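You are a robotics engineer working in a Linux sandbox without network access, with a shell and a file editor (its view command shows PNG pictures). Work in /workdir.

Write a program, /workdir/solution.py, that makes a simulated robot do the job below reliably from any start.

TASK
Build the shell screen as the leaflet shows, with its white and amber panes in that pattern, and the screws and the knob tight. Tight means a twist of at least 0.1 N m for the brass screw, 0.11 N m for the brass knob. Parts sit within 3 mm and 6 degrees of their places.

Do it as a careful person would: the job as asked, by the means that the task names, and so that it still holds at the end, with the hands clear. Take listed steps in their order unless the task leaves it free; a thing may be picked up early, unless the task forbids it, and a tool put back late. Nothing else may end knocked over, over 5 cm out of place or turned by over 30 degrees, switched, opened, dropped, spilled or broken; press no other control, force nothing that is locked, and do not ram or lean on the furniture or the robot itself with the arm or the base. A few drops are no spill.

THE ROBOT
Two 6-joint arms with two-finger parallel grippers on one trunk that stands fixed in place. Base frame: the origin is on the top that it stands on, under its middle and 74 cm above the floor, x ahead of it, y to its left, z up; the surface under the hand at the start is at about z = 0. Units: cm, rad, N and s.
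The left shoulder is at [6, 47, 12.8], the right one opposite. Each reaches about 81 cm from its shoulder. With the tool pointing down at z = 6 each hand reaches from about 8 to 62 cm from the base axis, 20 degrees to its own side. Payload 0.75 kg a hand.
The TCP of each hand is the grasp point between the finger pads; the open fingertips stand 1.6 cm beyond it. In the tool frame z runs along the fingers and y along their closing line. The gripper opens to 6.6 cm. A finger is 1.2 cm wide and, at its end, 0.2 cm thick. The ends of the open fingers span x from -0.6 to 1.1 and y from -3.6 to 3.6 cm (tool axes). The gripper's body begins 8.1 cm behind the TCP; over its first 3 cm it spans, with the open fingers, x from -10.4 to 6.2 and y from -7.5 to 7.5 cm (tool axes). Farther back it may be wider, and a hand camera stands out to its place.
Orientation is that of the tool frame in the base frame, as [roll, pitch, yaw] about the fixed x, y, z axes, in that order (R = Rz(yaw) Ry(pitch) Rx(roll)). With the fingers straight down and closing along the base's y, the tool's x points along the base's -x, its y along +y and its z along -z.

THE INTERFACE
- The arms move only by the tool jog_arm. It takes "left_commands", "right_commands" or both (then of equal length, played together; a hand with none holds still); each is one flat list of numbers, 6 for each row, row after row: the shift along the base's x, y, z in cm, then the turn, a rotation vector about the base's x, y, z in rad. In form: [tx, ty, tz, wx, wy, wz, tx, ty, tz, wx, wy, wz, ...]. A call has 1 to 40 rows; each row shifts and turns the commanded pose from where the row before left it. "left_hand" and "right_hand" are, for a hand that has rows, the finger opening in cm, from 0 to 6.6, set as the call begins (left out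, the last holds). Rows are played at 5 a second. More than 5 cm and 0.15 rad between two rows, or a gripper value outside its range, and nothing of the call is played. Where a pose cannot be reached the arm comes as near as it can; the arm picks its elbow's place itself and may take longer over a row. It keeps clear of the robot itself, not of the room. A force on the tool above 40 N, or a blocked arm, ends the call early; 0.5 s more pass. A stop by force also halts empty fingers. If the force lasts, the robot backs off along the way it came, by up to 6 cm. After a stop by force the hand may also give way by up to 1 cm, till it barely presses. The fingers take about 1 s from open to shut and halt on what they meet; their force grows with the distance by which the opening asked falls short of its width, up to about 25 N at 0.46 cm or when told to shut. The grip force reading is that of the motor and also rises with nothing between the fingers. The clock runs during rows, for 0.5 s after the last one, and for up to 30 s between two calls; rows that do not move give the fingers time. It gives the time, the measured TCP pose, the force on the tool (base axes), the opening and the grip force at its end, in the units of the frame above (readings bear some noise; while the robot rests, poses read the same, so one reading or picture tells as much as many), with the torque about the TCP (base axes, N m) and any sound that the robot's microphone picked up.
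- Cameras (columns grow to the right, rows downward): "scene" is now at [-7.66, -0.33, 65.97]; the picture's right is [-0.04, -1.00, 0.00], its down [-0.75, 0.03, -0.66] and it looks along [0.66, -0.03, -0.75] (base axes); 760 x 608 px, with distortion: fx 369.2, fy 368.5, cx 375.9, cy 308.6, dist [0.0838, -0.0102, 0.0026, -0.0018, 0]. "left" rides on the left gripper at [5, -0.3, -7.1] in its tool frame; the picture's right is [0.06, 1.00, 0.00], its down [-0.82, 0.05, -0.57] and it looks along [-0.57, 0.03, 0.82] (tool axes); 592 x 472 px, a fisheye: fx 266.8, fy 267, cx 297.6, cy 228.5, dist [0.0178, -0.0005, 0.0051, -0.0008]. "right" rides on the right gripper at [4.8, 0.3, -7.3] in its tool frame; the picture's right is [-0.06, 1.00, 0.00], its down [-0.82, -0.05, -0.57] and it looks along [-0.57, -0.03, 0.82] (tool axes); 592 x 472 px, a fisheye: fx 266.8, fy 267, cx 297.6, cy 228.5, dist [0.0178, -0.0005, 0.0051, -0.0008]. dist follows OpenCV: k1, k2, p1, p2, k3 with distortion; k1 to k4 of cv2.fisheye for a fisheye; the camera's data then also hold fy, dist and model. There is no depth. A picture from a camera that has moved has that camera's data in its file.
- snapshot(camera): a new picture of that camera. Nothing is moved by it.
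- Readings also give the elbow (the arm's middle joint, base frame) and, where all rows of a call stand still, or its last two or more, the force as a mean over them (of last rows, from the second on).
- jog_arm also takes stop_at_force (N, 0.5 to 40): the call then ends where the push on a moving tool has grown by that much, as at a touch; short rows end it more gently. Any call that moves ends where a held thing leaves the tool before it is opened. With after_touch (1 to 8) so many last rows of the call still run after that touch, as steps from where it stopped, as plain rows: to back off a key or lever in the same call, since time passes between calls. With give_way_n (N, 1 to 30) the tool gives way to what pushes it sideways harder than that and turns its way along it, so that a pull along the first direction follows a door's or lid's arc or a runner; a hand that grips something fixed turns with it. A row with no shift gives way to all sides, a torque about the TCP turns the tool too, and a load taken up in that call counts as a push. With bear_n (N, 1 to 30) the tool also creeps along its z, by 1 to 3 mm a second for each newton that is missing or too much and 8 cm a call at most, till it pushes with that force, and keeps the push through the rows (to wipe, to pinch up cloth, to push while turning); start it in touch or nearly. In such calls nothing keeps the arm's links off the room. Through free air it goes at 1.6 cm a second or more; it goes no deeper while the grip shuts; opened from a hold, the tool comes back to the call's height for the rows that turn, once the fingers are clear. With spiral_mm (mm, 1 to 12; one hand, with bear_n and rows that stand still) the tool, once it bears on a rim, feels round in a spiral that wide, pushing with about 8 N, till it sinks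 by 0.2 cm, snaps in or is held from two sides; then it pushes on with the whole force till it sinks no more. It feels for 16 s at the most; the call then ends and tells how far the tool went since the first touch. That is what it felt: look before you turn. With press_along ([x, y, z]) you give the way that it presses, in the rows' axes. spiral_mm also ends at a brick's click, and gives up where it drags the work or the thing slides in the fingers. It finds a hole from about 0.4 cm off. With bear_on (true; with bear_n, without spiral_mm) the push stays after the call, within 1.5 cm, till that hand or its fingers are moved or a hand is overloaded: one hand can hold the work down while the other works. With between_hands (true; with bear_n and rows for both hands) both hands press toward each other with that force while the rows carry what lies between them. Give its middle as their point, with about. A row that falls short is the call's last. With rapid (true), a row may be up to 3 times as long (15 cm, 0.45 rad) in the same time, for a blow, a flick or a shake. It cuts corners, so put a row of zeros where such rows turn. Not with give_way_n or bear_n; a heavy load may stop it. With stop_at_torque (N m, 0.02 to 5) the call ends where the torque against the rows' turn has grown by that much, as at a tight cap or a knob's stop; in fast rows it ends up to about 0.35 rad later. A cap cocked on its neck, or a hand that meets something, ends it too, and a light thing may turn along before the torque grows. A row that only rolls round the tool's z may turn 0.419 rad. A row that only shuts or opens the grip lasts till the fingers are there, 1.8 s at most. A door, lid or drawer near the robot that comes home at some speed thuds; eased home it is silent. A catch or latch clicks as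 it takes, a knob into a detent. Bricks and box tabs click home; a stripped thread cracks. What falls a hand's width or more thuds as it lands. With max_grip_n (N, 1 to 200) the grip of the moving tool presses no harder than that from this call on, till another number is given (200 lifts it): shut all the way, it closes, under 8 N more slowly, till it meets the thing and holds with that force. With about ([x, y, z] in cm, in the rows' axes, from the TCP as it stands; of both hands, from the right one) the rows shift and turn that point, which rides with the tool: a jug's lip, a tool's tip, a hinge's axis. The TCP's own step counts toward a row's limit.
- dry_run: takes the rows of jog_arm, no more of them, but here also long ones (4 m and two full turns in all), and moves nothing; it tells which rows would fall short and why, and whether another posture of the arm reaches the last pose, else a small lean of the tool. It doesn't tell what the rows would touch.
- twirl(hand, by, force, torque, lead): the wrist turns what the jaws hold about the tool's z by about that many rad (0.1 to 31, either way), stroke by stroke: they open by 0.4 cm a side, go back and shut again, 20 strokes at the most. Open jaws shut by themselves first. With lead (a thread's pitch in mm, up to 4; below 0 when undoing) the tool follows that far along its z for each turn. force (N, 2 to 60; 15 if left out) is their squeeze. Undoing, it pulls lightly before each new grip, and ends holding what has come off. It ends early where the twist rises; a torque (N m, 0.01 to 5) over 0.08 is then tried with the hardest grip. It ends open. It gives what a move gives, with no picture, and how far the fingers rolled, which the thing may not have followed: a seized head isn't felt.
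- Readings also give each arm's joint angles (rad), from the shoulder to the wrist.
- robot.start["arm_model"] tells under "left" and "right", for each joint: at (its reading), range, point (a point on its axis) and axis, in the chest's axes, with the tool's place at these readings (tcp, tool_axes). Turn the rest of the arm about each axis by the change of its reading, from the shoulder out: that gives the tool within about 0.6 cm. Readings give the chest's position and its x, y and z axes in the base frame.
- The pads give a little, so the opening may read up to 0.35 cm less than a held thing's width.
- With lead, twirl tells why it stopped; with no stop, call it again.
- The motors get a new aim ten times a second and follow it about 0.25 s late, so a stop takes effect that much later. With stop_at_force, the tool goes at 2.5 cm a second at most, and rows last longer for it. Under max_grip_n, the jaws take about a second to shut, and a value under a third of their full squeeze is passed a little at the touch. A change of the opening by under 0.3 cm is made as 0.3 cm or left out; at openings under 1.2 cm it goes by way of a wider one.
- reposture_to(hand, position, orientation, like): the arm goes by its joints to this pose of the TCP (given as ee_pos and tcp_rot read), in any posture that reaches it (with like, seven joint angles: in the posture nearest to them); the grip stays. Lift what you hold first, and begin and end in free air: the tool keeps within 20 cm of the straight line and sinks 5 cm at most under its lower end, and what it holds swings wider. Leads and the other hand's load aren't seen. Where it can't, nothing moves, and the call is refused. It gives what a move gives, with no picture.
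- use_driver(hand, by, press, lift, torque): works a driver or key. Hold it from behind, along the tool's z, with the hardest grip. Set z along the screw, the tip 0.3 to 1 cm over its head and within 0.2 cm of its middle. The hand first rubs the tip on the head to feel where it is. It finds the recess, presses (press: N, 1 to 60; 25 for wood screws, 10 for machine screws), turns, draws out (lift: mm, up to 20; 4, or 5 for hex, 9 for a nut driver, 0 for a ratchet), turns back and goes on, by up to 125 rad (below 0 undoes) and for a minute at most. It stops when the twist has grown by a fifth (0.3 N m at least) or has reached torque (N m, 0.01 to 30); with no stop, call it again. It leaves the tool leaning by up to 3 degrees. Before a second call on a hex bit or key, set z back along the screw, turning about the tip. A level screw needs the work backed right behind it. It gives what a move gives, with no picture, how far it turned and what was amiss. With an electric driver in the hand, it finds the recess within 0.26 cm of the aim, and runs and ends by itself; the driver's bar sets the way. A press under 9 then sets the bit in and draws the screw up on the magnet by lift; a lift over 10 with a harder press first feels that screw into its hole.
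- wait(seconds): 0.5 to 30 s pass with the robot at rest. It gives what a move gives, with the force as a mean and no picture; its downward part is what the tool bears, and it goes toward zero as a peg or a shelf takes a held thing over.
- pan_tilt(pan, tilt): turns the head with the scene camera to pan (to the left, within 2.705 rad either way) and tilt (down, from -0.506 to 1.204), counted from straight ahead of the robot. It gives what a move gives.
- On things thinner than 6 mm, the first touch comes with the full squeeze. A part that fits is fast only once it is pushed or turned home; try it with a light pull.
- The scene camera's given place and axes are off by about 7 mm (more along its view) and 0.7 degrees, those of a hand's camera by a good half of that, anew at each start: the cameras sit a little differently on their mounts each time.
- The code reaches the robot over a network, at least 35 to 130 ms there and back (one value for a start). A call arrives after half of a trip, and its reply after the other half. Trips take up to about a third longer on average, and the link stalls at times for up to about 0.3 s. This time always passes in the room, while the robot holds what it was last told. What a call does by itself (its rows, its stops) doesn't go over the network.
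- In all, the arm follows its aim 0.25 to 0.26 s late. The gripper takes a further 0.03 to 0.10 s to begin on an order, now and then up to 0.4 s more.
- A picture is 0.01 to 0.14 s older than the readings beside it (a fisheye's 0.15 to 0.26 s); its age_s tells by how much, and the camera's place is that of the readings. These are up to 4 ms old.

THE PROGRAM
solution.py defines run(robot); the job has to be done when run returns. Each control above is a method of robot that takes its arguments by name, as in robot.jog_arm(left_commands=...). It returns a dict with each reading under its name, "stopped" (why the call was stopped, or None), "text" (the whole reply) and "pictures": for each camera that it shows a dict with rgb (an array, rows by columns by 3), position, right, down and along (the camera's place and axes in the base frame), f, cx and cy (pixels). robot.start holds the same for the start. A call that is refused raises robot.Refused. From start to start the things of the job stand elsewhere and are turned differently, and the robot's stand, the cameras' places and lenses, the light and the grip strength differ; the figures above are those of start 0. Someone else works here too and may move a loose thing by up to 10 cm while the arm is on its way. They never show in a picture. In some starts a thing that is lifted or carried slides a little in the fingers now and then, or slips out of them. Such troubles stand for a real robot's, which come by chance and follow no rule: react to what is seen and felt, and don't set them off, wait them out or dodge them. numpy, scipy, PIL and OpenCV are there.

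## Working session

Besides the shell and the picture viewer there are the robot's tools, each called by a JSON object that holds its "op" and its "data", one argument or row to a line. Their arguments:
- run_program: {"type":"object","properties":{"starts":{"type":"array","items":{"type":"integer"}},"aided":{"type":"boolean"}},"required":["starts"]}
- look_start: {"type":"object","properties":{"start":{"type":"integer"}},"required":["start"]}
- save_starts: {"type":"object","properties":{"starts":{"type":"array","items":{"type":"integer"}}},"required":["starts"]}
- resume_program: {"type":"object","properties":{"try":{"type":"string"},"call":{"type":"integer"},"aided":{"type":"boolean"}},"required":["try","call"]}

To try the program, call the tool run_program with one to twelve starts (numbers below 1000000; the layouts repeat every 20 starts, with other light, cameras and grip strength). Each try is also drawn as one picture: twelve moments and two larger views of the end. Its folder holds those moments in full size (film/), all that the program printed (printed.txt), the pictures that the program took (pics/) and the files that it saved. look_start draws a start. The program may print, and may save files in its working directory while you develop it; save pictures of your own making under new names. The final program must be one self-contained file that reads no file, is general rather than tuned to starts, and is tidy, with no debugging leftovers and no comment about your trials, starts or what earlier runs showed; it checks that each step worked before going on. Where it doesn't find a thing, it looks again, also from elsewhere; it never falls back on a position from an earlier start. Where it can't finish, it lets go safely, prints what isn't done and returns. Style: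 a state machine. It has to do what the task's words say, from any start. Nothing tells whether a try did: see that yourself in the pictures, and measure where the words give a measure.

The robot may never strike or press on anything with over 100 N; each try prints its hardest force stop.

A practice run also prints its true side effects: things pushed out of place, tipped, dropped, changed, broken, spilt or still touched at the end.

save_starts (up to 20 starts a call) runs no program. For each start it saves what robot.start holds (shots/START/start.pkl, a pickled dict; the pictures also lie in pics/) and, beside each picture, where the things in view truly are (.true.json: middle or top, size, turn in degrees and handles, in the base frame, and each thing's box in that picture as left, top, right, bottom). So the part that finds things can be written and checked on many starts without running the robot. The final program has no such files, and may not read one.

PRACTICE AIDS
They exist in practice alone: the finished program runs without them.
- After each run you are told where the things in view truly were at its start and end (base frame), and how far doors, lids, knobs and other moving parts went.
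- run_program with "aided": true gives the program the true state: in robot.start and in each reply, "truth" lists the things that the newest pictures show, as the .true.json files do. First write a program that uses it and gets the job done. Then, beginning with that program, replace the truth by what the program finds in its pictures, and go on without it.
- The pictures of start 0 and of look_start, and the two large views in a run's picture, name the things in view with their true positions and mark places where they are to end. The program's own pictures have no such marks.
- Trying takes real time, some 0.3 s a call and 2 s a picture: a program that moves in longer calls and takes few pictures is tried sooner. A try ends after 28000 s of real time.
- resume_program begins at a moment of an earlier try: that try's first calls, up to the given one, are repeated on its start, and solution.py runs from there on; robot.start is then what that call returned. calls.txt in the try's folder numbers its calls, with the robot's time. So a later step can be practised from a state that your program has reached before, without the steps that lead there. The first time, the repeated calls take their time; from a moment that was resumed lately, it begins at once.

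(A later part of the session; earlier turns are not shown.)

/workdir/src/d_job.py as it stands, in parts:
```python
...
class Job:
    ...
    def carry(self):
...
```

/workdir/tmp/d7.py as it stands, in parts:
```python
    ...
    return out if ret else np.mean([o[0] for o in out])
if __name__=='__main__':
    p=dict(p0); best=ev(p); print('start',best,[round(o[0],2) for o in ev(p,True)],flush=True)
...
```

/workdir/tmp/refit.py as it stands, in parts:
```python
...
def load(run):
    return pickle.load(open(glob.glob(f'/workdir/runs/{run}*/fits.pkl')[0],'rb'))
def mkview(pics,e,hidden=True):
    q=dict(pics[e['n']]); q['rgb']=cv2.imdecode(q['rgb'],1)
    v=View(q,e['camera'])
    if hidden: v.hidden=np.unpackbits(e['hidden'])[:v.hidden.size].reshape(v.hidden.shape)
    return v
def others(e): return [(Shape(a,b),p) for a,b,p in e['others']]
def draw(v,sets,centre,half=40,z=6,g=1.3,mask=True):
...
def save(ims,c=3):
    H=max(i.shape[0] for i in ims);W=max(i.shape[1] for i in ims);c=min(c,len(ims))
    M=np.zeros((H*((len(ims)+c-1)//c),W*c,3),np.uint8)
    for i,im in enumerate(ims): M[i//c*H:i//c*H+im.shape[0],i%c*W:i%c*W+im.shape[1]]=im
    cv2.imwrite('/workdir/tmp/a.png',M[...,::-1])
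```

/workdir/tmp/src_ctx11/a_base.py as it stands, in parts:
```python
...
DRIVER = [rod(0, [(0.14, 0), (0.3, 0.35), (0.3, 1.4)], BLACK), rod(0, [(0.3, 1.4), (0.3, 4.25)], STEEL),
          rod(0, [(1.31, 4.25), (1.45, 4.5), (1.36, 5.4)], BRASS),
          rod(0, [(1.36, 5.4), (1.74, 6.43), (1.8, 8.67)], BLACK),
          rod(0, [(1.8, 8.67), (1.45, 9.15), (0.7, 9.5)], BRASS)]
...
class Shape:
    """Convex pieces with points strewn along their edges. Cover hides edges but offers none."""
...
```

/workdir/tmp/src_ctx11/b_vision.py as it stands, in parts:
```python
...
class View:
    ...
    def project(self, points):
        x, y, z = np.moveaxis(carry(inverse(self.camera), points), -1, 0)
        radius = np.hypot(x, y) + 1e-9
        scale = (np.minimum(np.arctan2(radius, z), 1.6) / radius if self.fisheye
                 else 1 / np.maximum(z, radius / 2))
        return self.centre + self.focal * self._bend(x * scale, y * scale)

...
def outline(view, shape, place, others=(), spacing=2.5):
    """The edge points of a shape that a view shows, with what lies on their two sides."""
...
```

View /workdir/tmp/a.png

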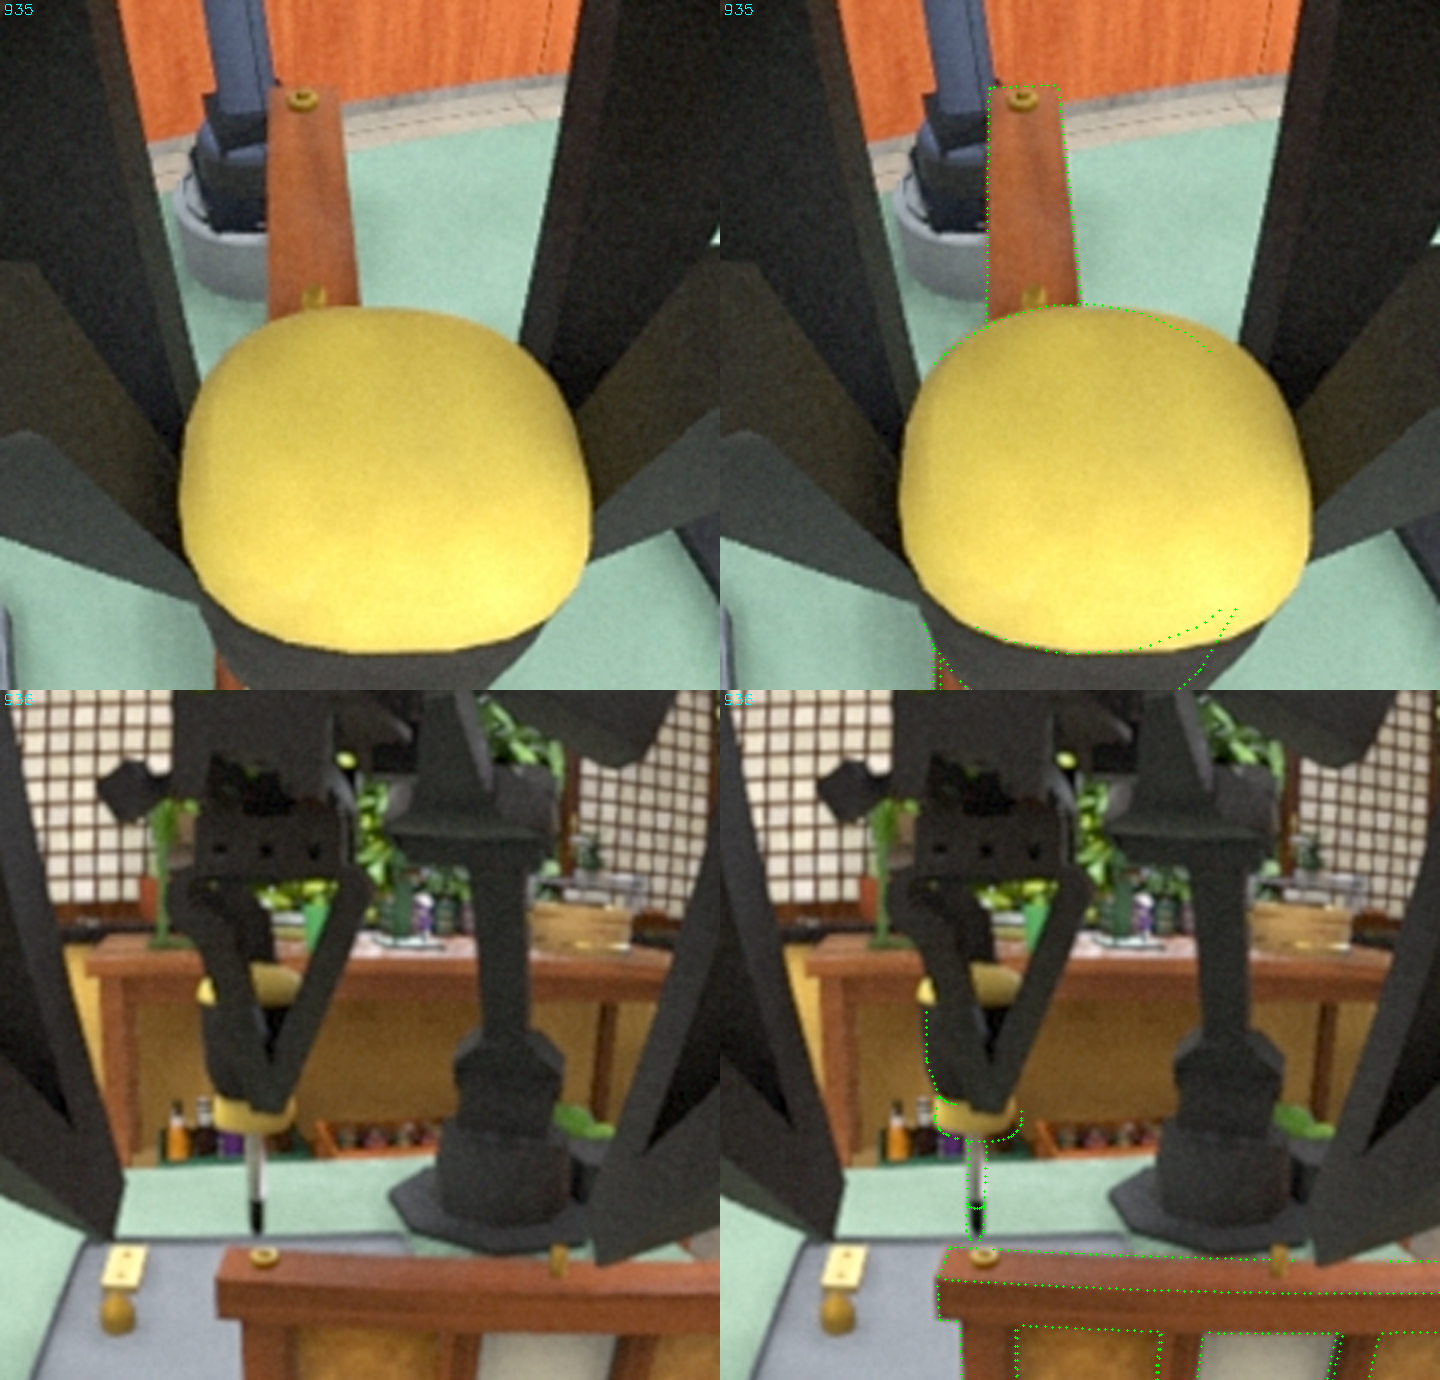

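```bash
cd /workdir; for r in 031* 035_start1 035_start3 035_start7 036_start1 036_start3 036_start7 037_start3; do for d in runs/$r; do echo "--- $d"; grep -B40 " drive " $d/printed.txt | grep -E " drive | aim |roll \(" | cut -c1-215; done; done
```

```text
--- runs/031_start0
   #800 aim [0 0] calls 12 foot -0.03 -0.00 0.37 rot [ -2.09   1.48 179.01] held [-0.2   0.04  6.11] [([13.9, -0.9, 17.2], 56.0, 0), ([34.5, -5.3, 17.2], 57.0, 0)]
   #802 roll (2.85, 0.12) {'stop_at_torque': 0.16} -> True at 0.92 Tz -0.050 (13.83,-0.55,24.19|-0.3,0.5,28.3) w 3.0 
   #802 drive True foot 0.05 -0.18 -0.21 rot [ 1.08  1.05 39.35] held [-0.2   0.04  6.11] [([13.9, -0.9, 17.2], 38.0, 0), ([34.5, -5.3, 17.2], 57.0, 0)]
   #804 roll (2.85, 0.12) {'stop_at_torque': 0.16} -> True at 1.03 Tz -0.072 (13.82,-0.54,24.19|-0.4,0.6,22.1) w 3.0 
   #804 drive True foot 0.05 -0.16 -0.21 rot [ 1.31  0.92 33.18] held [-0.2   0.04  6.11] [([13.9, -0.9, 17.2], 29.0, 0), ([34.5, -5.3, 17.2], 57.0, 0)]
   #828 aim [0 0] calls 19 foot -0.05 0.07 1.23 rot [  3.99   2.84 179.51] held [0.05 0.06 6.22] [([13.9, -0.9, 17.2], 29.0, 0), ([34.5, -5.3, 17.2], 57.0, 0)]
   #830 roll (2.85, 0.12) {'stop_at_torque': 0.16} -> True at -1.21 Tz -0.021 (34.55,-4.99,24.55|0.1,-0.1,125.6) w 3.0 
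   #830 drive True foot 0.10 0.02 0.04 rot [  2.25  -0.29 136.88] held [0.05 0.06 6.22] [([13.9, -0.9, 17.2], 29.0, 0), ([34.5, -5.3, 17.2], 45.0, 0)]
   #832 roll (2.85, 0.12) {'stop_at_torque': 0.16} -> True at -1.11 Tz -0.039 (34.54,-4.94,24.56|-0.1,-0.0,119.9) w 2.98 
   #832 drive True foot 0.11 -0.05 0.05 rot [  2.34  -0.13 131.14] held [0.05 0.06 6.22] [([13.9, -0.9, 17.2], 29.0, 0), ([34.5, -5.3, 17.2], 36.0, 0)]
--- runs/035_start1
   #675 aim [0 0] calls 6 foot 0.03 0.10 0.60 rot [  2.31  -4.73 178.14] held [0.22 0.56 6.45] [([33.2, -6.8, 17.2], 48.0, 0), ([13.2, 0.0, 17.2], 50.0, 0)]
   #677 roll (2.85, 0.12) {'stop_at_torque': 0.16} -> True at -0.13 Tz -0.035 (13.45,0.29,24.50|0.3,0.4,89.5) w 3.1 
   #677 drive True foot 0.10 -0.17 -0.25 rot [ -0.51  -4.53 106.18] held [0.22 0.56 6.45] [([33.2, -6.8, 17.2], 48.0, 0), ([13.2, 0.0, 17.2], 38.0, 0)]
   #679 roll (2.85, 0.12) {'stop_at_torque': 0.16} -> True at -0.04 Tz -0.060 (13.43,0.31,24.50|0.4,0.6,84.2) w 3.1 
   #679 drive True foot 0.17 -0.20 -0.25 rot [ -0.55  -4.73 100.87] held [0.22 0.56 6.45] [([33.2, -6.8, 17.2], 48.0, 0), ([13.2, 0.0, 17.2], 29.0, 0)]
   #690 aim [0 0] calls 6 foot 0.04 0.12 0.66 rot [  4.58  -2.68 179.35] held [0.56 0.4  6.37] [([33.2, -6.8, 17.2], 48.0, 0), ([13.2, 0.0, 17.2], 29.0, 0)]
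   #692 roll (2.85, 0.12) {'stop_at_torque': 0.16} -> True at 1.05 Tz -0.031 (33.82,-7.04,24.43|-0.8,0.2,-4.2) w 3.06 
   #692 drive True foot -0.21 -0.07 -0.25 rot [-0.63 -3.16 13.  ] held [0.56 0.4  6.37] [([33.2, -6.8, 17.2], 34.0, 0), ([13.2, 0.0, 17.2], 29.0, 0)]
   #694 roll (2.85, 0.12) {'stop_at_torque': 0.16} -> True at 1.12 Tz -0.021 (33.85,-7.02,24.43|-0.8,0.1,-7.8) w 3.06 
   #694 drive True foot -0.25 -0.14 -0.25 rot [-0.73 -3.08  9.39] held [0.56 0.4  6.37] [([33.2, -6.8, 17.2], 27.0, 0), ([13.2, 0.0, 17.2], 29.0, 0)]
--- runs/035_start3
   #715 aim [0 0] calls 8 foot 0.05 0.03 0.60 rot [  3.25 -11.85 178.74] held [0.27 0.96 6.38] [([33.4, -5.9, 17.2], 53.0, 0), ([13.0, -0.5, 17.2], 59.0, 0)]
   #717 roll (2.85, 0.12) {'stop_at_torque': 0.16} -> False at 2.85 Tz 0.121 (12.39,-0.67,24.59|0.4,-0.3,-86.2) w 3.22 
   #717 drive False foot -0.43 -0.15 -0.08 rot [ -8.21   3.52 -72.11] held [0.27 0.96 6.38] [([33.4, -6.1, 17.2], 53.0, 1), ([13.0, -0.7, 17.2], 52.0, 1)]
   #729 aim [0 0] calls 11 foot -0.04 0.10 0.68 rot [  5.62 -12.52 178.28] held [0.43 0.93 6.37] [([33.1, -5.9, 17.2], 54.0, 0), ([12.6, -0.8, 17.2], 52.0, 0)]
   #731 roll (2.85, 0.12) {'stop_at_torque': 0.16} -> False at 2.85 Tz 0.030 (11.93,-1.06,24.76|-0.1,-1.4,-85.6) w 3.19 
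   #731 drive False foot -0.19 -0.02 0.08 rot [ -7.5    2.69 -72.56] held [0.43 0.93 6.37] [([33.1, -5.9, 17.2], 54.0, 0), ([12.6, -0.8, 17.2], 52.0, 0)]
   #740 aim [0.1 0. ] calls 8 foot 0.10 0.09 0.39 rot [  7.18 -11.75 178.66] held [0.51 0.88 6.38] [([33.1, -5.9, 17.2], 54.0, 0), ([12.6, -0.8, 17.2], 52.0, 0)]
   #742 roll (2.85, 0.12) {'stop_at_torque': 0.16} -> False at 2.84 Tz -0.005 (11.82,-1.30,24.65|-0.4,-1.9,-85.2) w 3.16 
   #742 drive False foot -0.12 0.22 -0.04 rot [ -6.91   1.89 -72.21] held [0.51 0.88 6.38] [([33.1, -5.9, 17.2], 54.0, 0), ([12.6, -0.8, 17.2], 52.0, 0)]
   #755 aim [-0.07  0.07] calls 12 foot -0.02 0.11 0.55 rot [  8.49 -11.2  178.59] held [0.57 0.91 6.39] [([33.1, -5.9, 17.2], 54.0, 0), ([12.6, -0.8, 17.2], 52.0, 0)]
   #757 roll (2.85, 0.12) {'stop_at_torque': 0.16} -> False at 2.84 Tz 0.049 (12.04,-1.31,24.73|-0.4,-0.9,-85.1) w 3.16 
   #757 drive False foot -0.32 0.00 0.03 rot [ -8.18   0.51 -72.61] held [0.57 0.91 6.39] [([33.1, -5.9, 17.2], 54.0, 0), ([12.6, -0.8, 17.2], 52.0, 0)]
   #770 aim [ 0.01 -0.1 ] calls 12 foot -0.02 -0.04 0.51 rot [ 10.49 -11.66 177.49] held [0.66 0.92 6.32] [([33.1, -5.9, 17.2], 54.0, 0), ([12.6, -0.8, 17.2], 52.0, 0)]
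   #772 roll (2.85, 0.12) {'stop_at_torque': 0.16} -> False at 2.84 Tz -0.025 (12.07,-1.21,24.75|-0.8,-1.3,-85.1) w 3.14 
   #772 drive False foot -0.30 -0.12 0.11 rot [ -8.25  -0.3  -73.63] held [0.66 0.92 6.32] [([33.1, -5.9, 17.2], 54.0, 0), ([12.6, -0.8, 17.2], 52.0, 0)]
   #784 aim [0.06 0.08] calls 11 foot 0.07 0.17 0.45 rot [ 12.39 -10.64 177.57] held [0.8  0.84 6.36] [([33.1, -5.9, 17.2], 54.0, 0), ([12.6, -0.8, 17.2], 52.0, 0)]
   #786 roll (2.85, 0.12) {'stop_at_torque': 0.16} -> False at 2.83 Tz 0.075 (12.03,-1.51,24.60|-0.7,-1.8,-84.8) w 3.14 
   #786 drive False foot -0.26 0.11 -0.08 rot [ -8.    -1.21 -73.24] held [0.8  0.84 6.36] [([33.1, -5.9, 17.2], 54.0, 0), ([12.6, -0.8, 17.2], 52.0, 0)]
   #798 aim [-0.1  -0.02] calls 11 foot -0.16 0.04 0.58 rot [ 12.85 -10.03 177.26] held [0.84 0.84 6.35] [([33.1, -5.9, 17.2], 54.0, 0), ([12.6, -0.8, 17.2], 52.0, 0)]
   #800 roll (2.85, 0.12) {'stop_at_torque': 0.16} -> False at 2.84 Tz 0.023 (12.30,-1.39,24.70|-0.9,-1.3,-85.4) w 3.14 
   #800 drive False foot -0.46 -0.14 0.02 rot [ -8.55  -1.97 -73.79] held [0.84 0.84 6.35] [([33.1, -5.9, 17.2], 54.0, 0), ([12.6, -0.8, 17.2], 52.0, 0)]
   #813 aim [ 0.08 -0.05] calls 12 foot 0.04 0.05 0.58 rot [ 13.63  -9.91 177.  ] held [0.89 0.79 6.33] [([33.1, -5.9, 17.2], 54.0, 0), ([12.6, -0.8, 17.2], 52.0, 0)]
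   #815 roll (2.85, 0.12) {'stop_at_torque': 0.16} -> False at 2.83 Tz 0.023 (12.05,-1.33,24.75|-0.8,-1.4,-84.6) w 3.14 
   #815 drive False foot -0.14 -0.20 0.10 rot [ -8.27  -2.68 -72.96] held [0.89 0.79 6.33] [([33.1, -5.9, 17.2], 54.0, 0), ([12.6, -0.8, 17.2], 52.0, 0)]
   #835 aim [0 0] calls 10 foot -0.03 0.02 0.60 rot [ -15.08    6.81 -179.1 ] held [1.03 0.63 6.27] [([33.1, -5.9, 17.2], 54.0, 0), ([12.6, -0.8, 17.2], 52.0, 0), ([12.3, 0.2, 23.5], -18.0, 77)]
   #837 roll (2.85, 0.12) {'stop_at_torque': 0.16} -> False at 2.82 Tz 0.034 (12.40,-1.58,24.51|-0.2,-1.0,-84.6) w 3.11 
   #837 drive False foot -0.36 -0.17 -0.09 rot [ -8.66  -4.73 -71.05] held [1.03 0.63 6.27] [([33.1, -5.9, 17.2], 54.0, 0), ([12.6, -0.8, 17.2], 52.0, 0), ([12.3, -0.8, 22.9], 95.0, 74)]
   #845 aim [0 0] calls 7 foot 0.00 0.03 0.38 rot [ 20.85  -7.   178.62] held [1.41 0.62 6.21] [([33.1, -5.9, 17.2], 54.0, 0), ([12.6, -0.8, 17.2], 52.0, 0), ([12.0, 0.2, 23.3], -15.0, 73)]
   #847 roll (2.85, 0.12) {'stop_at_torque': 0.16} -> False at 2.81 Tz 0.010 (12.59,-2.02,24.41|-0.0,-1.3,-84.1) w 3.08 
   #847 drive False foot -0.51 -0.15 -0.14 rot [-10.67  -7.63 -70.66] held [1.41 0.62 6.21] [([33.2, -5.4, 17.3], 54.0, 2), ([12.7, -0.2, 17.3], 52.0, 2), ([12.5, -1.1, 22.9], 97.0, 70)]
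   #857 aim [0.1 0. ] calls 9 foot 0.15 0.02 0.55 rot [ -25.35    7.16 -177.71] held [1.75 0.65 6.1 ] [([33.1, -5.9, 17.2], 54.0, 0), ([12.6, -0.7, 17.2], 52.0, 0), ([11.7, 0.4, 23.4], -12.0, 69)]
   #859 roll (2.85, 0.12) {'stop_at_torque': 0.16} -> False at 2.80 Tz 0.028 (12.78,-1.88,24.07|0.3,-0.8,-83.7) w 3.08 
   #859 drive False foot -0.60 -0.70 -0.35 rot [-13.47 -10.03 -69.49] held [1.75 0.65 6.1 ] [([33.1, -5.9, 17.2], 54.0, 0), ([12.6, -0.8, 17.2], 52.0, 0), ([12.7, -1.0, 22.5], 98.0, 70)]
   #872 aim [-0.07  0.07] calls 12 foot -0.13 0.13 0.53 rot [ -26.51    7.04 -177.69] held [1.84 0.59 6.06] [([33.1, -5.9, 17.2], 54.0, 0), ([12.6, -0.8, 17.2], 52.0, 0), ([11.8, 0.3, 23.4], -13.0, 69)]
   #874 roll (2.85, 0.12) {'stop_at_torque': 0.16} -> False at 2.80 Tz -0.031 (12.76,-2.15,23.95|-0.2,-0.9,-83.7) w 3.08 
   #874 drive False foot -0.51 -0.46 -0.45 rot [-12.8  -11.28 -69.17] held [1.84 0.59 6.06] [([33.1, -5.9, 17.2], 54.0, 0), ([12.6, -0.8, 17.2], 52.0, 0), ([12.6, -1.1, 22.5], 99.0, 67)]
   #884 aim [ 0.01 -0.1 ] calls 9 foot 0.02 -0.03 0.57 rot [ -32.11    3.86 -173.51] held [2.16 0.26 5.87] [([33.1, -5.9, 17.2], 54.0, 0), ([12.6, -0.8, 17.2], 52.0, 0), ([11.4, 0.2, 23.3], -13.0, 66)]
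   #886 roll (2.85, 0.12) {'stop_at_torque': 0.16} -> False at 2.78 Tz 0.018 (13.04,-2.09,22.85|-0.7,-2.9,-82.9) w 3.05 
   #886 drive False foot -0.35 -0.58 -1.44 rot [-11.17 -14.73 -65.95] held [2.16 0.26 5.87] [([33.1, -5.9, 17.2], 54.0, 0), ([12.6, -0.8, 17.2], 52.0, 0), ([12.8, -0.8, 21.7], 102.0, 58)]
   #907 aim [0.06 0.08] calls 20 foot 0.06 0.11 0.57 rot [ -46.79    2.7  -167.16] held [3.23 0.05 5.32] [([33.1, -5.9, 17.2], 54.0, 0), ([12.6, -0.8, 17.2], 52.0, 0), ([10.6, 0.1, 23.0], -10.0, 56)]
   #909 roll (2.85, 0.12) {'stop_at_torque': 0.16} -> True at 0.99 Tz -0.029 (16.11,0.76,22.01|-3.1,0.9,16.5) w 3.05 
   #909 drive True foot -0.40 -0.40 -1.56 rot [ 10.42 -30.63  33.19] held [3.23 0.05 5.32] [([32.5, -1.4, 17.2], 66.0, 0), ([11.4, -0.6, 17.2], 64.0, 0), ([14.6, 0.2, 21.7], -158.0, 37)]
   #911 roll (2.85, 0.12) {'stop_at_torque': 0.16} -> False at 2.87 Tz -0.008 (13.76,-3.28,21.81|-0.3,-3.4,-89.3) w 3.05 
   #911 drive False foot -1.11 -0.60 -2.00 rot [-18.36 -22.69 -69.48] held [3.23 0.05 5.32] [([32.5, -1.4, 17.2], 66.0, 0), ([11.4, -0.6, 17.2], 64.0, 0), ([13.6, -1.5, 21.5], 95.0, 39)]
   #945 aim [0 0] calls 6 foot -0.02 0.10 0.47 rot [ -78.22    6.72 -154.35] held [5.25 0.12 3.36] [([32.7, -5.4, 17.2], 55.0, 0), ([12.2, -0.7, 17.2], 53.0, 0), ([8.7, 0.4, 21.9], -8.0, 36)]
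   #947 roll (2.85, 0.12) {'stop_at_torque': 0.16} -> True at -0.17 Tz 0.003 (11.08,5.14,20.97|0.5,0.8,89.6) w 3.05 
   #947 drive True foot 1.22 -0.18 -0.62 rot [ 44.8  -44.63 100.41] held [5.25 0.12 3.36] [([32.7, -5.4, 17.2], 55.0, 0), ([12.2, -0.7, 17.2], 53.0, 0), ([11.4, 3.5, 20.9], -87.0, 34)]
   #949 roll (2.85, 0.12) {'stop_at_torque': 0.16} -> True at -0.15 Tz 0.001 (10.90,5.15,20.55|0.6,1.2,88.3) w 3.05 
   #949 drive True foot 1.52 -0.11 -1.00 rot [ 44.43 -45.32  99.14] held [5.25 0.12 3.36] [([32.7, -5.4, 17.2], 55.0, 0), ([12.2, -0.7, 17.2], 53.0, 0), ([11.1, 3.5, 20.6], -89.0, 32)]
--- runs/035_start7
   #698 aim [0 0] calls 11 foot 0.03 0.01 0.47 rot [  -3.42   -0.5  -171.63] held [0.28 0.08 5.86] [([33.6, -7.1, 17.2], 51.0, 0), ([13.6, -0.1, 17.2], 66.0, 0)]
   #700 roll (2.85, 0.12) {'stop_at_torque': 0.16} -> True at 1.39 Tz -0.018 (13.50,0.10,23.91|-0.8,-0.2,-1.1) w 2.93 
   #700 drive True foot -0.04 -0.13 -0.27 rot [ 1.33 -2.05 26.24] held [0.28 0.08 5.86] [([33.5, -7.0, 17.2], 51.0, 0), ([13.6, -0.1, 17.2], 37.0, 0)]
   #702 roll (2.85, 0.12) {'stop_at_torque': 0.16} -> True at 1.47 Tz -0.019 (13.51,0.09,23.91|-0.9,-0.2,-6.0) w 2.93 
   #702 drive True foot -0.04 -0.14 -0.27 rot [ 1.29 -2.12 21.36] held [0.28 0.08 5.86] [([33.5, -7.1, 17.2], 51.0, 0), ([13.6, -0.1, 17.2], 30.0, 0)]
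   #715 aim [0 0] calls 8 foot -0.00 0.06 0.60 rot [  -5.05   -1.65 -170.46] held [ 0.19 -0.01  5.62] [([33.5, -7.1, 17.2], 51.0, 0), ([13.6, -0.1, 17.2], 30.0, 0)]
   #717 roll (2.85, 0.12) {'stop_at_torque': 0.16} -> False at 2.84 Tz 0.051 (33.27,-6.79,23.76|0.2,-0.6,-109.3) w 2.85 
   #717 drive False foot -0.15 -0.30 -0.17 rot [ -1.23  -2.87 -80.99] held [ 0.19 -0.01  5.62] [([33.5, -7.1, 17.2], 51.0, 0), ([13.6, -0.1, 17.2], 30.0, 0)]
   #727 aim [0 0] calls 9 foot -0.01 0.04 0.38 rot [  -4.73   -1.99 -169.76] held [ 0.19 -0.    5.61] [([33.5, -7.1, 17.2], 51.0, 0), ([13.6, -0.1, 17.2], 30.0, 0)]
   #729 roll (2.85, 0.12) {'stop_at_torque': 0.16} -> False at 2.84 Tz 0.019 (33.10,-7.02,23.65|0.4,-0.6,-109.5) w 2.85 
   #729 drive False foot -0.11 -0.01 -0.27 rot [ -1.47  -2.55 -80.33] held [ 0.19 -0.    5.61] [([33.6, -7.0, 17.2], 51.0, 0), ([13.6, -0.1, 17.2], 30.0, 0)]
   #737 aim [0.1 0. ] calls 7 foot 0.09 0.13 0.70 rot [   3.31   -1.83 -167.34] held [-0.02  0.01  5.18] [([33.6, -7.0, 17.2], 51.0, 0), ([13.6, -0.1, 17.2], 30.0, 0)]
   #739 roll (2.85, 0.12) {'stop_at_torque': 0.16} -> True at -0.62 Tz -0.018 (33.21,-6.85,23.31|1.0,0.8,88.5) w 2.81 
   #739 drive True foot -0.03 0.01 -0.17 rot [ -0.9    1.1  120.58] held [-0.02  0.01  5.18] [([33.6, -7.1, 17.2], 36.0, 0), ([13.6, -0.1, 17.2], 30.0, 0)]
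   #741 roll (2.85, 0.12) {'stop_at_torque': 0.16} -> True at -0.52 Tz -0.006 (33.22,-6.84,23.30|1.0,1.0,82.9) w 2.81 
   #741 drive True foot -0.03 0.00 -0.18 rot [ -0.75   0.89 114.98] held [-0.02  0.01  5.18] [([33.6, -7.0, 17.2], 28.0, 0), ([13.6, -0.1, 17.2], 30.0, 0)]
--- runs/036_start1
--- runs/036_start3
--- runs/036_start7
--- runs/037_start3
```

```bash
cd /workdir; sed -n 306,320p runs/038*/printed.txt | cut -c1-200; python3 tmp/fv.py 038 837 845 851 --both -z 1.1 -c 2 -g 1.4
```

```text
== #832 t=1835 FIND step 14 screwdriver frame (23.12,-3.10,-0.01|0.1,0.1,-14.3)
   #834 right -> (26.04,-36.76,8.29|-0.0,-0.2,175.0) err [0.07 -0.08 0.13|0.1 -0.6 0.0] F [2.0, 0.4, 2.1] w 6.33 
   #835 fit 5 score 0.80 at (26.65,-36.54,0.16|0.1,1.0,-2.6) moved [0.05 0.27 -0.25|0.0 0.8 2.4] sd [0.02 0.02 0.03|0.4 0.3 0.2]
   #835 fit 5 score 0.28 at (26.86,-36.62,0.33|-0.0,-0.5,176.6) moved [-0.27 -0.21 -0.08|-0.0 -0.3 1.7] sd [0.02 0.02 0.08|0.4 0.3 0.5]
== #835 t=1845 GRASP step 14 screwdriver frame (23.12,-3.10,-0.01|0.1,0.1,-14.3)
   #836 right -> (26.10,-36.52,5.04|0.0,-0.0,177.4) err [0.15 0.04 -0.01|0.0 -0.2 -0.1] F [0.4, 0.5, -0.2] w 5.32 
   #837 fit 5 score 0.70 at (26.63,-36.56,0.15|-0.0,0.9,-2.5) moved [-0.01 -0.02 -0.00|-0.0 0.9 0.1] sd [0.01 0.01 0.02|0.4 0.3 0.1]
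   #837 fit 5 score 0.32 at (26.90,-36.56,0.18|-0.0,-0.4,177.0) moved [-0.25 0.01 0.03|-0.0 -0.4 -0.3] sd [0.02 0.02 0.04|0.4 0.3 0.3]
   #838 right -> (26.08,-36.53,2.83|0.0,-0.0,177.5) err [0.15 0.06 0.03|0.3 -0.5 0.3] F [1.0, -1.4, -0.3] w 5.32 
   #839 right -> (26.08,-36.53,2.03|0.0,-0.0,177.5) err [0.17 0.10 0.01|-0.1 -0.0 -0.1] F [-0.1, 1.0, -1.5] w 5.32 
   #840 right -> (26.08,-36.53,2.03|0.0,-0.0,177.5) err [0.06 0.02 -0.04|0.0 -0.1 -0.0] F [1.0, -0.3, -2.4] w 5.32 
   #841 grip (0,) w 3.28 force 33.0
   #842 right -> (26.10,-36.50,6.00|-0.0,0.0,177.6) err [-0.14 -0.11 -0.13|-0.3 0.1 -0.2] F [-1.4, 0.0, 0.0] w 3.28 
   #843 fit DRIVER score 0.60 at (33.34,-37.03,4.89|5.3,-83.6,-9.5) moved [-0.16 -0.26 -0.13|-1.6 1.3 -0.9] sd [0.02 0.01 0.00|0.2 0.2 0.9]
   #843 find_held held (-7.50,0.26,-1.02|6.6,-83.4,171.8) [([28.4, -37.1, 5.9], -7.0, 20)]
```

View /workdir/tmp/a.png

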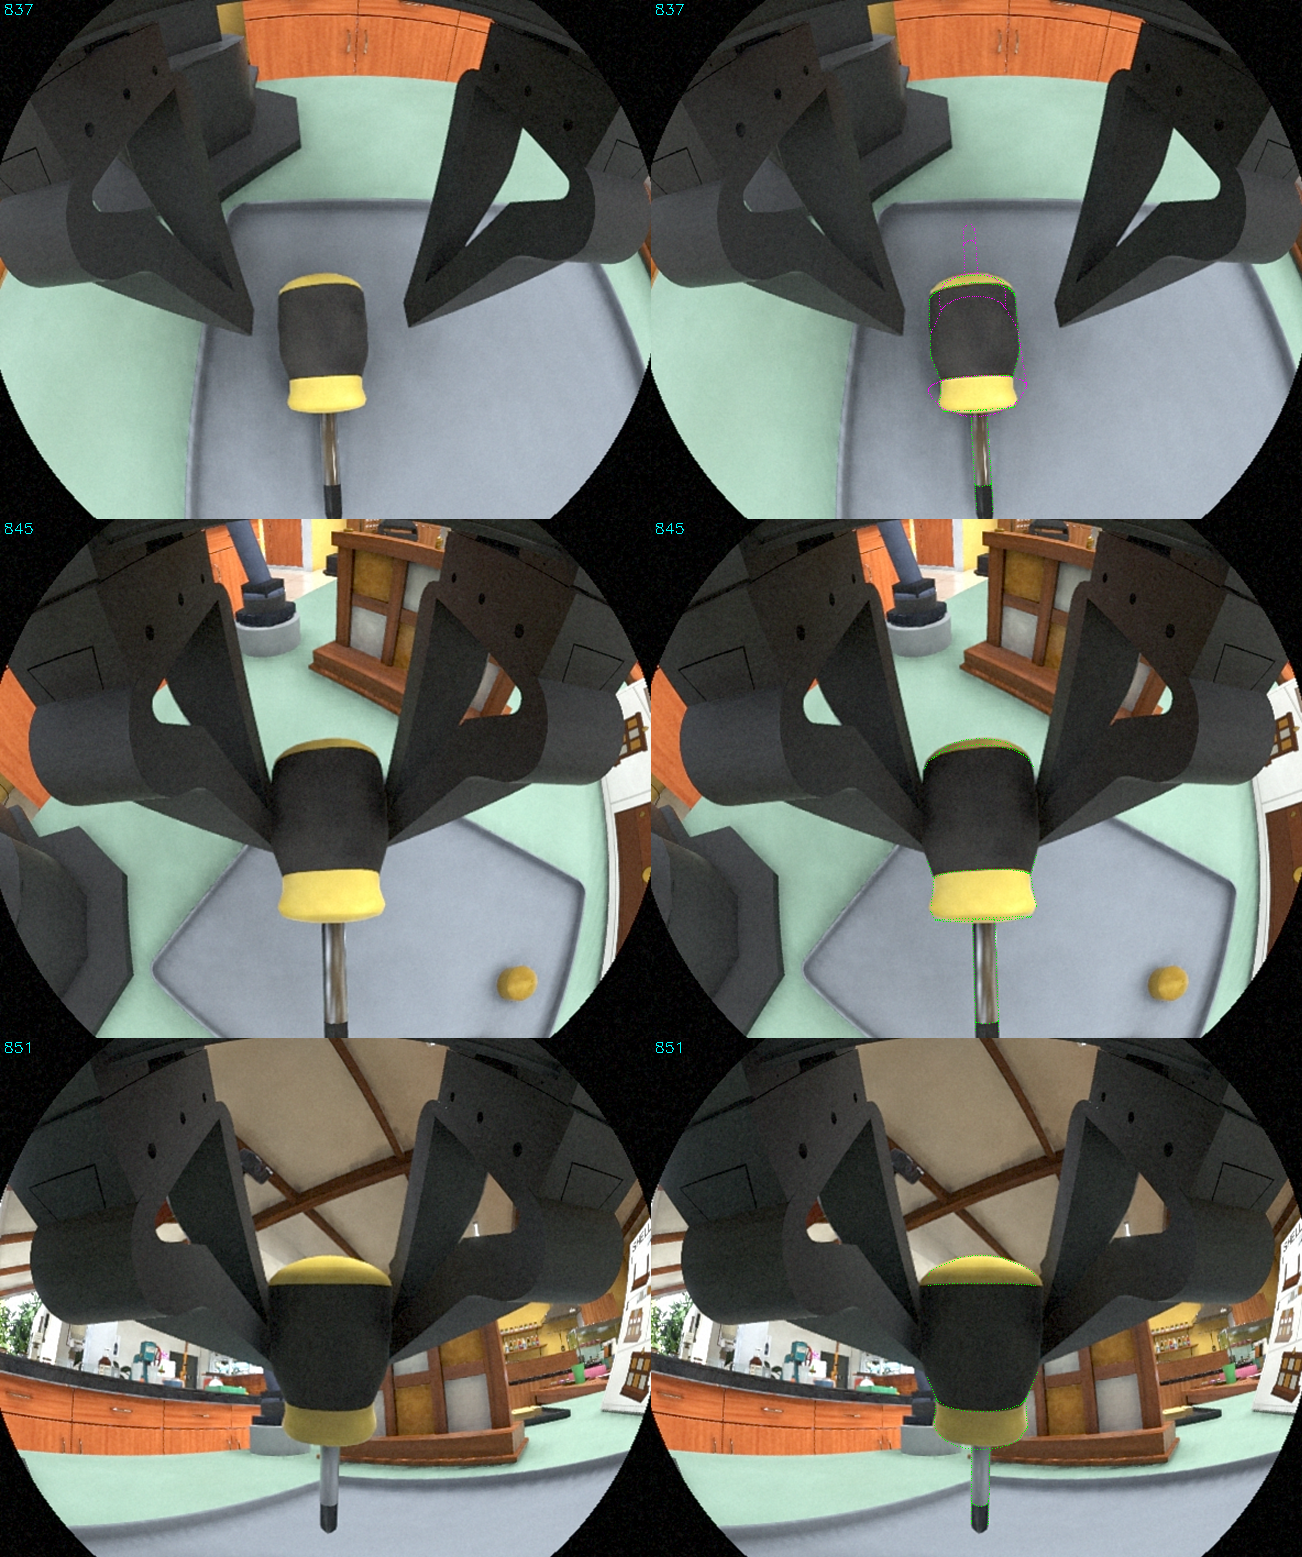

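```bash
cd /workdir; cat > tmp/t23.py <<'EOF'
# collect driver views into a small pickle
exec(open('/workdir/tmp/refit.py').read())
out=[]
for run in sys.argv[1:]:
    pics,log=load(run)
    ns=sorted({e['n'] for e in log if e['name']=='DRIVER'})
    for n in ns:
        e=max((e for e in log if e['n']==n and e['name']=='DRIVER'),key=lambda e:e['score'])
        out.append((run,n,{k:v for k,v in pics[n].items() if k!='marks'},e))
    del pics,log
pickle.dump(out,open('/workdir/tmp/drv.pkl','wb'))
for run,n,q,e in out: print(run,n,round(e['score'],2),'dist %.1f'%np.linalg.norm(e['camera'][:3,3]-e['pose'][:3,3]),'z %.1f'%e['pose'][2,3], 'tilt %.0f'%np.degrees(np.arccos(e['pose'][2,2])))
EOF
python3 tmp/t23.py 038 035_start1 035_start7 | awk '{printf "%s | ", $0; if (NR%3==0) print ""}'
```

```text
038 681 0.59 dist 9.1 z 4.7 tilt 82 | 038 683 0.6 dist 9.1 z 13.0 tilt 82 | 038 689 0.73 dist 12.0 z 2.1 tilt 21 | 
038 695 0.6 dist 14.0 z 2.6 tilt 23 | 038 701 0.61 dist 15.1 z 2.3 tilt 21 | 038 707 0.63 dist 15.1 z 2.1 tilt 11 | 
038 710 0.62 dist 15.1 z 19.2 tilt 2 | 038 729 0.62 dist 9.1 z 4.8 tilt 83 | 038 731 0.63 dist 9.2 z 12.9 tilt 82 | 
038 737 0.74 dist 12.0 z 2.1 tilt 19 | 038 743 0.61 dist 14.0 z 2.5 tilt 21 | 038 749 0.54 dist 15.1 z 2.3 tilt 16 | 
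038 755 0.6 dist 15.3 z 2.2 tilt 17 | 038 761 0.57 dist 15.4 z 2.1 tilt 7 | 038 767 0.56 dist 15.8 z 1.8 tilt 4 | 
038 773 0.55 dist 15.3 z 2.1 tilt 19 | 038 776 0.58 dist 15.3 z 19.1 tilt 2 | 038 795 0.56 dist 9.2 z 4.8 tilt 83 | 
038 797 0.6 dist 9.2 z 12.9 tilt 83 | 038 803 0.74 dist 11.9 z 2.2 tilt 21 | 038 809 0.59 dist 13.8 z 2.5 tilt 20 | 
038 815 0.63 dist 15.1 z 2.3 tilt 20 | 038 821 0.6 dist 15.2 z 2.2 tilt 18 | 038 824 0.58 dist 15.2 z 19.2 tilt 2 | 
038 843 0.6 dist 9.2 z 4.9 tilt 84 | 038 845 0.64 dist 9.2 z 12.9 tilt 82 | 038 851 0.74 dist 11.9 z 2.1 tilt 21 | 
038 857 0.66 dist 13.9 z 2.5 tilt 22 | 038 863 0.6 dist 15.1 z 2.3 tilt 20 | 038 869 0.63 dist 15.1 z 2.4 tilt 13 | 
038 872 0.6 dist 15.1 z 19.9 tilt 2 | 038 873 0.43 dist 27.7 z 20.1 tilt 3 | 038 877 0.62 dist 15.1 z 18.7 tilt 3 | 
038 878 0.62 dist 28.3 z 18.9 tilt 4 | 038 886 0.61 dist 15.0 z 19.9 tilt 4 | 038 887 0.55 dist 27.7 z 20.2 tilt 4 | 
038 893 0.62 dist 15.0 z 18.5 tilt 3 | 038 894 0.53 dist 28.3 z 18.8 tilt 4 | 038 912 0.53 dist 14.7 z 18.7 tilt 8 | 
038 913 0.65 dist 28.5 z 18.9 tilt 8 | 038 921 0.59 dist 14.8 z 7.1 tilt 8 | 038 927 0.66 dist 15.0 z 2.2 tilt 18 | 
038 930 0.61 dist 15.0 z 20.7 tilt 2 | 038 931 0.37 dist 27.5 z 20.9 tilt 4 | 038 935 0.56 dist 14.9 z 18.6 tilt 2 | 
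038 936 0.52 dist 28.4 z 18.8 tilt 3 | 038 952 0.54 dist 14.8 z 18.9 tilt 5 | 038 953 0.54 dist 28.5 z 19.1 tilt 5 | 
038 971 0.59 dist 14.8 z 18.8 tilt 5 | 038 972 0.61 dist 28.5 z 19.0 tilt 6 | 035_start1 651 0.59 dist 8.6 z 4.6 tilt 82 | 
035_start1 653 0.62 dist 8.6 z 11.8 tilt 81 | 035_start1 658 0.69 dist 11.3 z 0.5 tilt 8 | 035_start1 660 0.7 dist 13.3 z 0.3 tilt 6 | 
035_start1 662 0.58 dist 14.7 z 0.2 tilt 8 | 035_start1 665 0.61 dist 14.7 z 4.2 tilt 8 | 035_start1 668 0.67 dist 14.7 z 20.3 tilt 3 | 
035_start1 669 0.81 dist 26.4 z 20.6 tilt 3 | 035_start1 671 0.59 dist 14.4 z 18.8 tilt 3 | 035_start1 672 0.85 dist 27.1 z 18.8 tilt 4 | 
035_start1 683 0.64 dist 14.3 z 19.7 tilt 4 | 035_start1 684 0.83 dist 26.5 z 19.8 tilt 4 | 035_start1 687 0.61 dist 14.3 z 18.8 tilt 3 | 
035_start1 688 0.8 dist 26.9 z 18.9 tilt 4 | 035_start7 665 0.54 dist 8.5 z 4.6 tilt 81 | 035_start7 667 0.53 dist 8.5 z 11.7 tilt 82 | 
035_start7 672 0.67 dist 11.2 z 0.7 tilt 8 | 035_start7 674 0.69 dist 13.0 z 0.5 tilt 3 | 035_start7 676 0.59 dist 14.5 z 0.3 tilt 4 | 
035_start7 678 0.54 dist 14.8 z 0.3 tilt 7 | 035_start7 680 0.56 dist 14.8 z 0.3 tilt 8 | 035_start7 683 0.55 dist 14.9 z 4.1 tilt 8 | 
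035_start7 686 0.64 dist 14.2 z 20.8 tilt 2 | 035_start7 687 0.52 dist 26.2 z 21.0 tilt 2 | 035_start7 690 0.61 dist 14.2 z 18.7 tilt 2 | 
035_start7 691 0.59 dist 27.6 z 18.8 tilt 2 | 035_start7 706 0.59 dist 13.8 z 20.2 tilt 3 | 035_start7 707 0.21 dist 27.0 z 20.3 tilt 4 | 
035_start7 711 0.63 dist 13.8 z 18.8 tilt 3 | 035_start7 712 0.31 dist 27.6 z 18.8 tilt 4 | 035_start7 724 0.63 dist 13.8 z 18.8 tilt 3 | 
035_start7 725 0.3 dist 27.7 z 18.9 tilt 4 | 035_start7 734 0.59 dist 13.6 z 19.0 tilt 2 | 035_start7 735 0.68 dist 27.5 z 19.1 tilt 2 | 
```

```bash
cd /workdir; cat > tmp/t24.py <<'EOF'
exec(open('/workdir/tmp/refit.py').read())
data={(r,n):(q,e) for r,n,q,e in pickle.load(open('/workdir/tmp/drv.pkl','rb'))}
def gv(k):
    q,e=data[k]; return mkview({e['n']:q},e),e
if __name__=='__main__':
    ims=[]
    for k in [('035_start7',706),('035_start7',707),('035_start7',712),('035_start7',735),('035_start1',671),('035_start1',672),('035_start1',688),('038',873)]:
        v,e=gv(k); o=outline(v,Shape(DRIVER),e['pose'],others(e),spacing=3)
        own=np.linalg.norm(e['camera'][:3,3]-e['pose'][:3,3])<20
        im=draw(v,[(v.project(carry(e['pose'],o.points)),(0,255,0))],v.project(carry(e['pose'],[0,0,3])),half=120 if own else 60,z=2 if own else 4,mask=False)
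        cv2.putText(im,f'{k}',(3,14),0,.5,(0,255,255),1); ims.append(im)
    save(ims,4)
EOF
python3 tmp/t24.py
```

```text
(no output)
```

View /workdir/tmp/a.png

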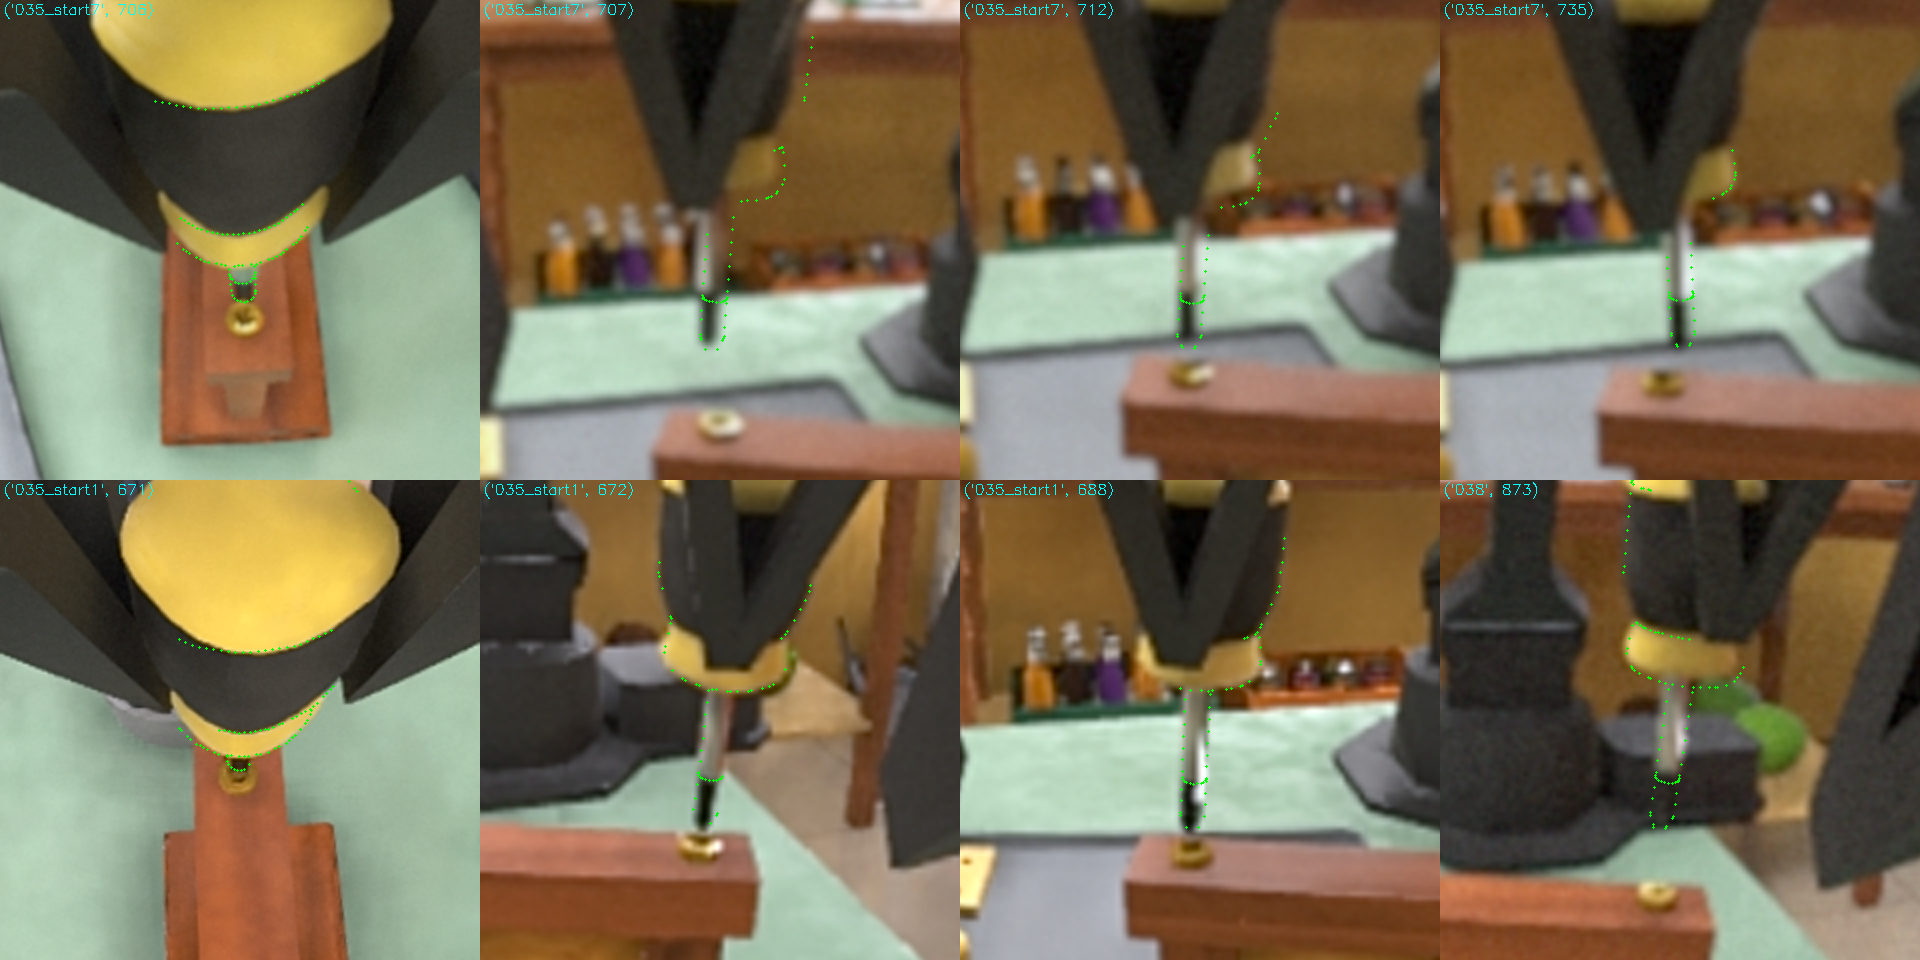

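```bash
cd /workdir; ls runs/038_start3 | head -20; grep -nE "^ *(97[6-9]|98[0-5])" runs/038_start3/calls.txt | cut -c1-900
```

```text
calls.txt
film
film.png
fits.pkl
pics
printed.txt
solution.py
states.pkl
976:976 2169.4 s jog_arm
977:977 2171.6 s jog_arm
978:978 2174.4 s jog_arm
979:979 2176.4 s jog_arm
980:980 2181.0 s jog_arm
981:981 2182.9 s jog_arm
982:982 2189.1 s jog_arm
983:983 2191.1 s jog_arm
984:984 2193.1 s jog_arm
985:985 2194.1 s jog_arm
```

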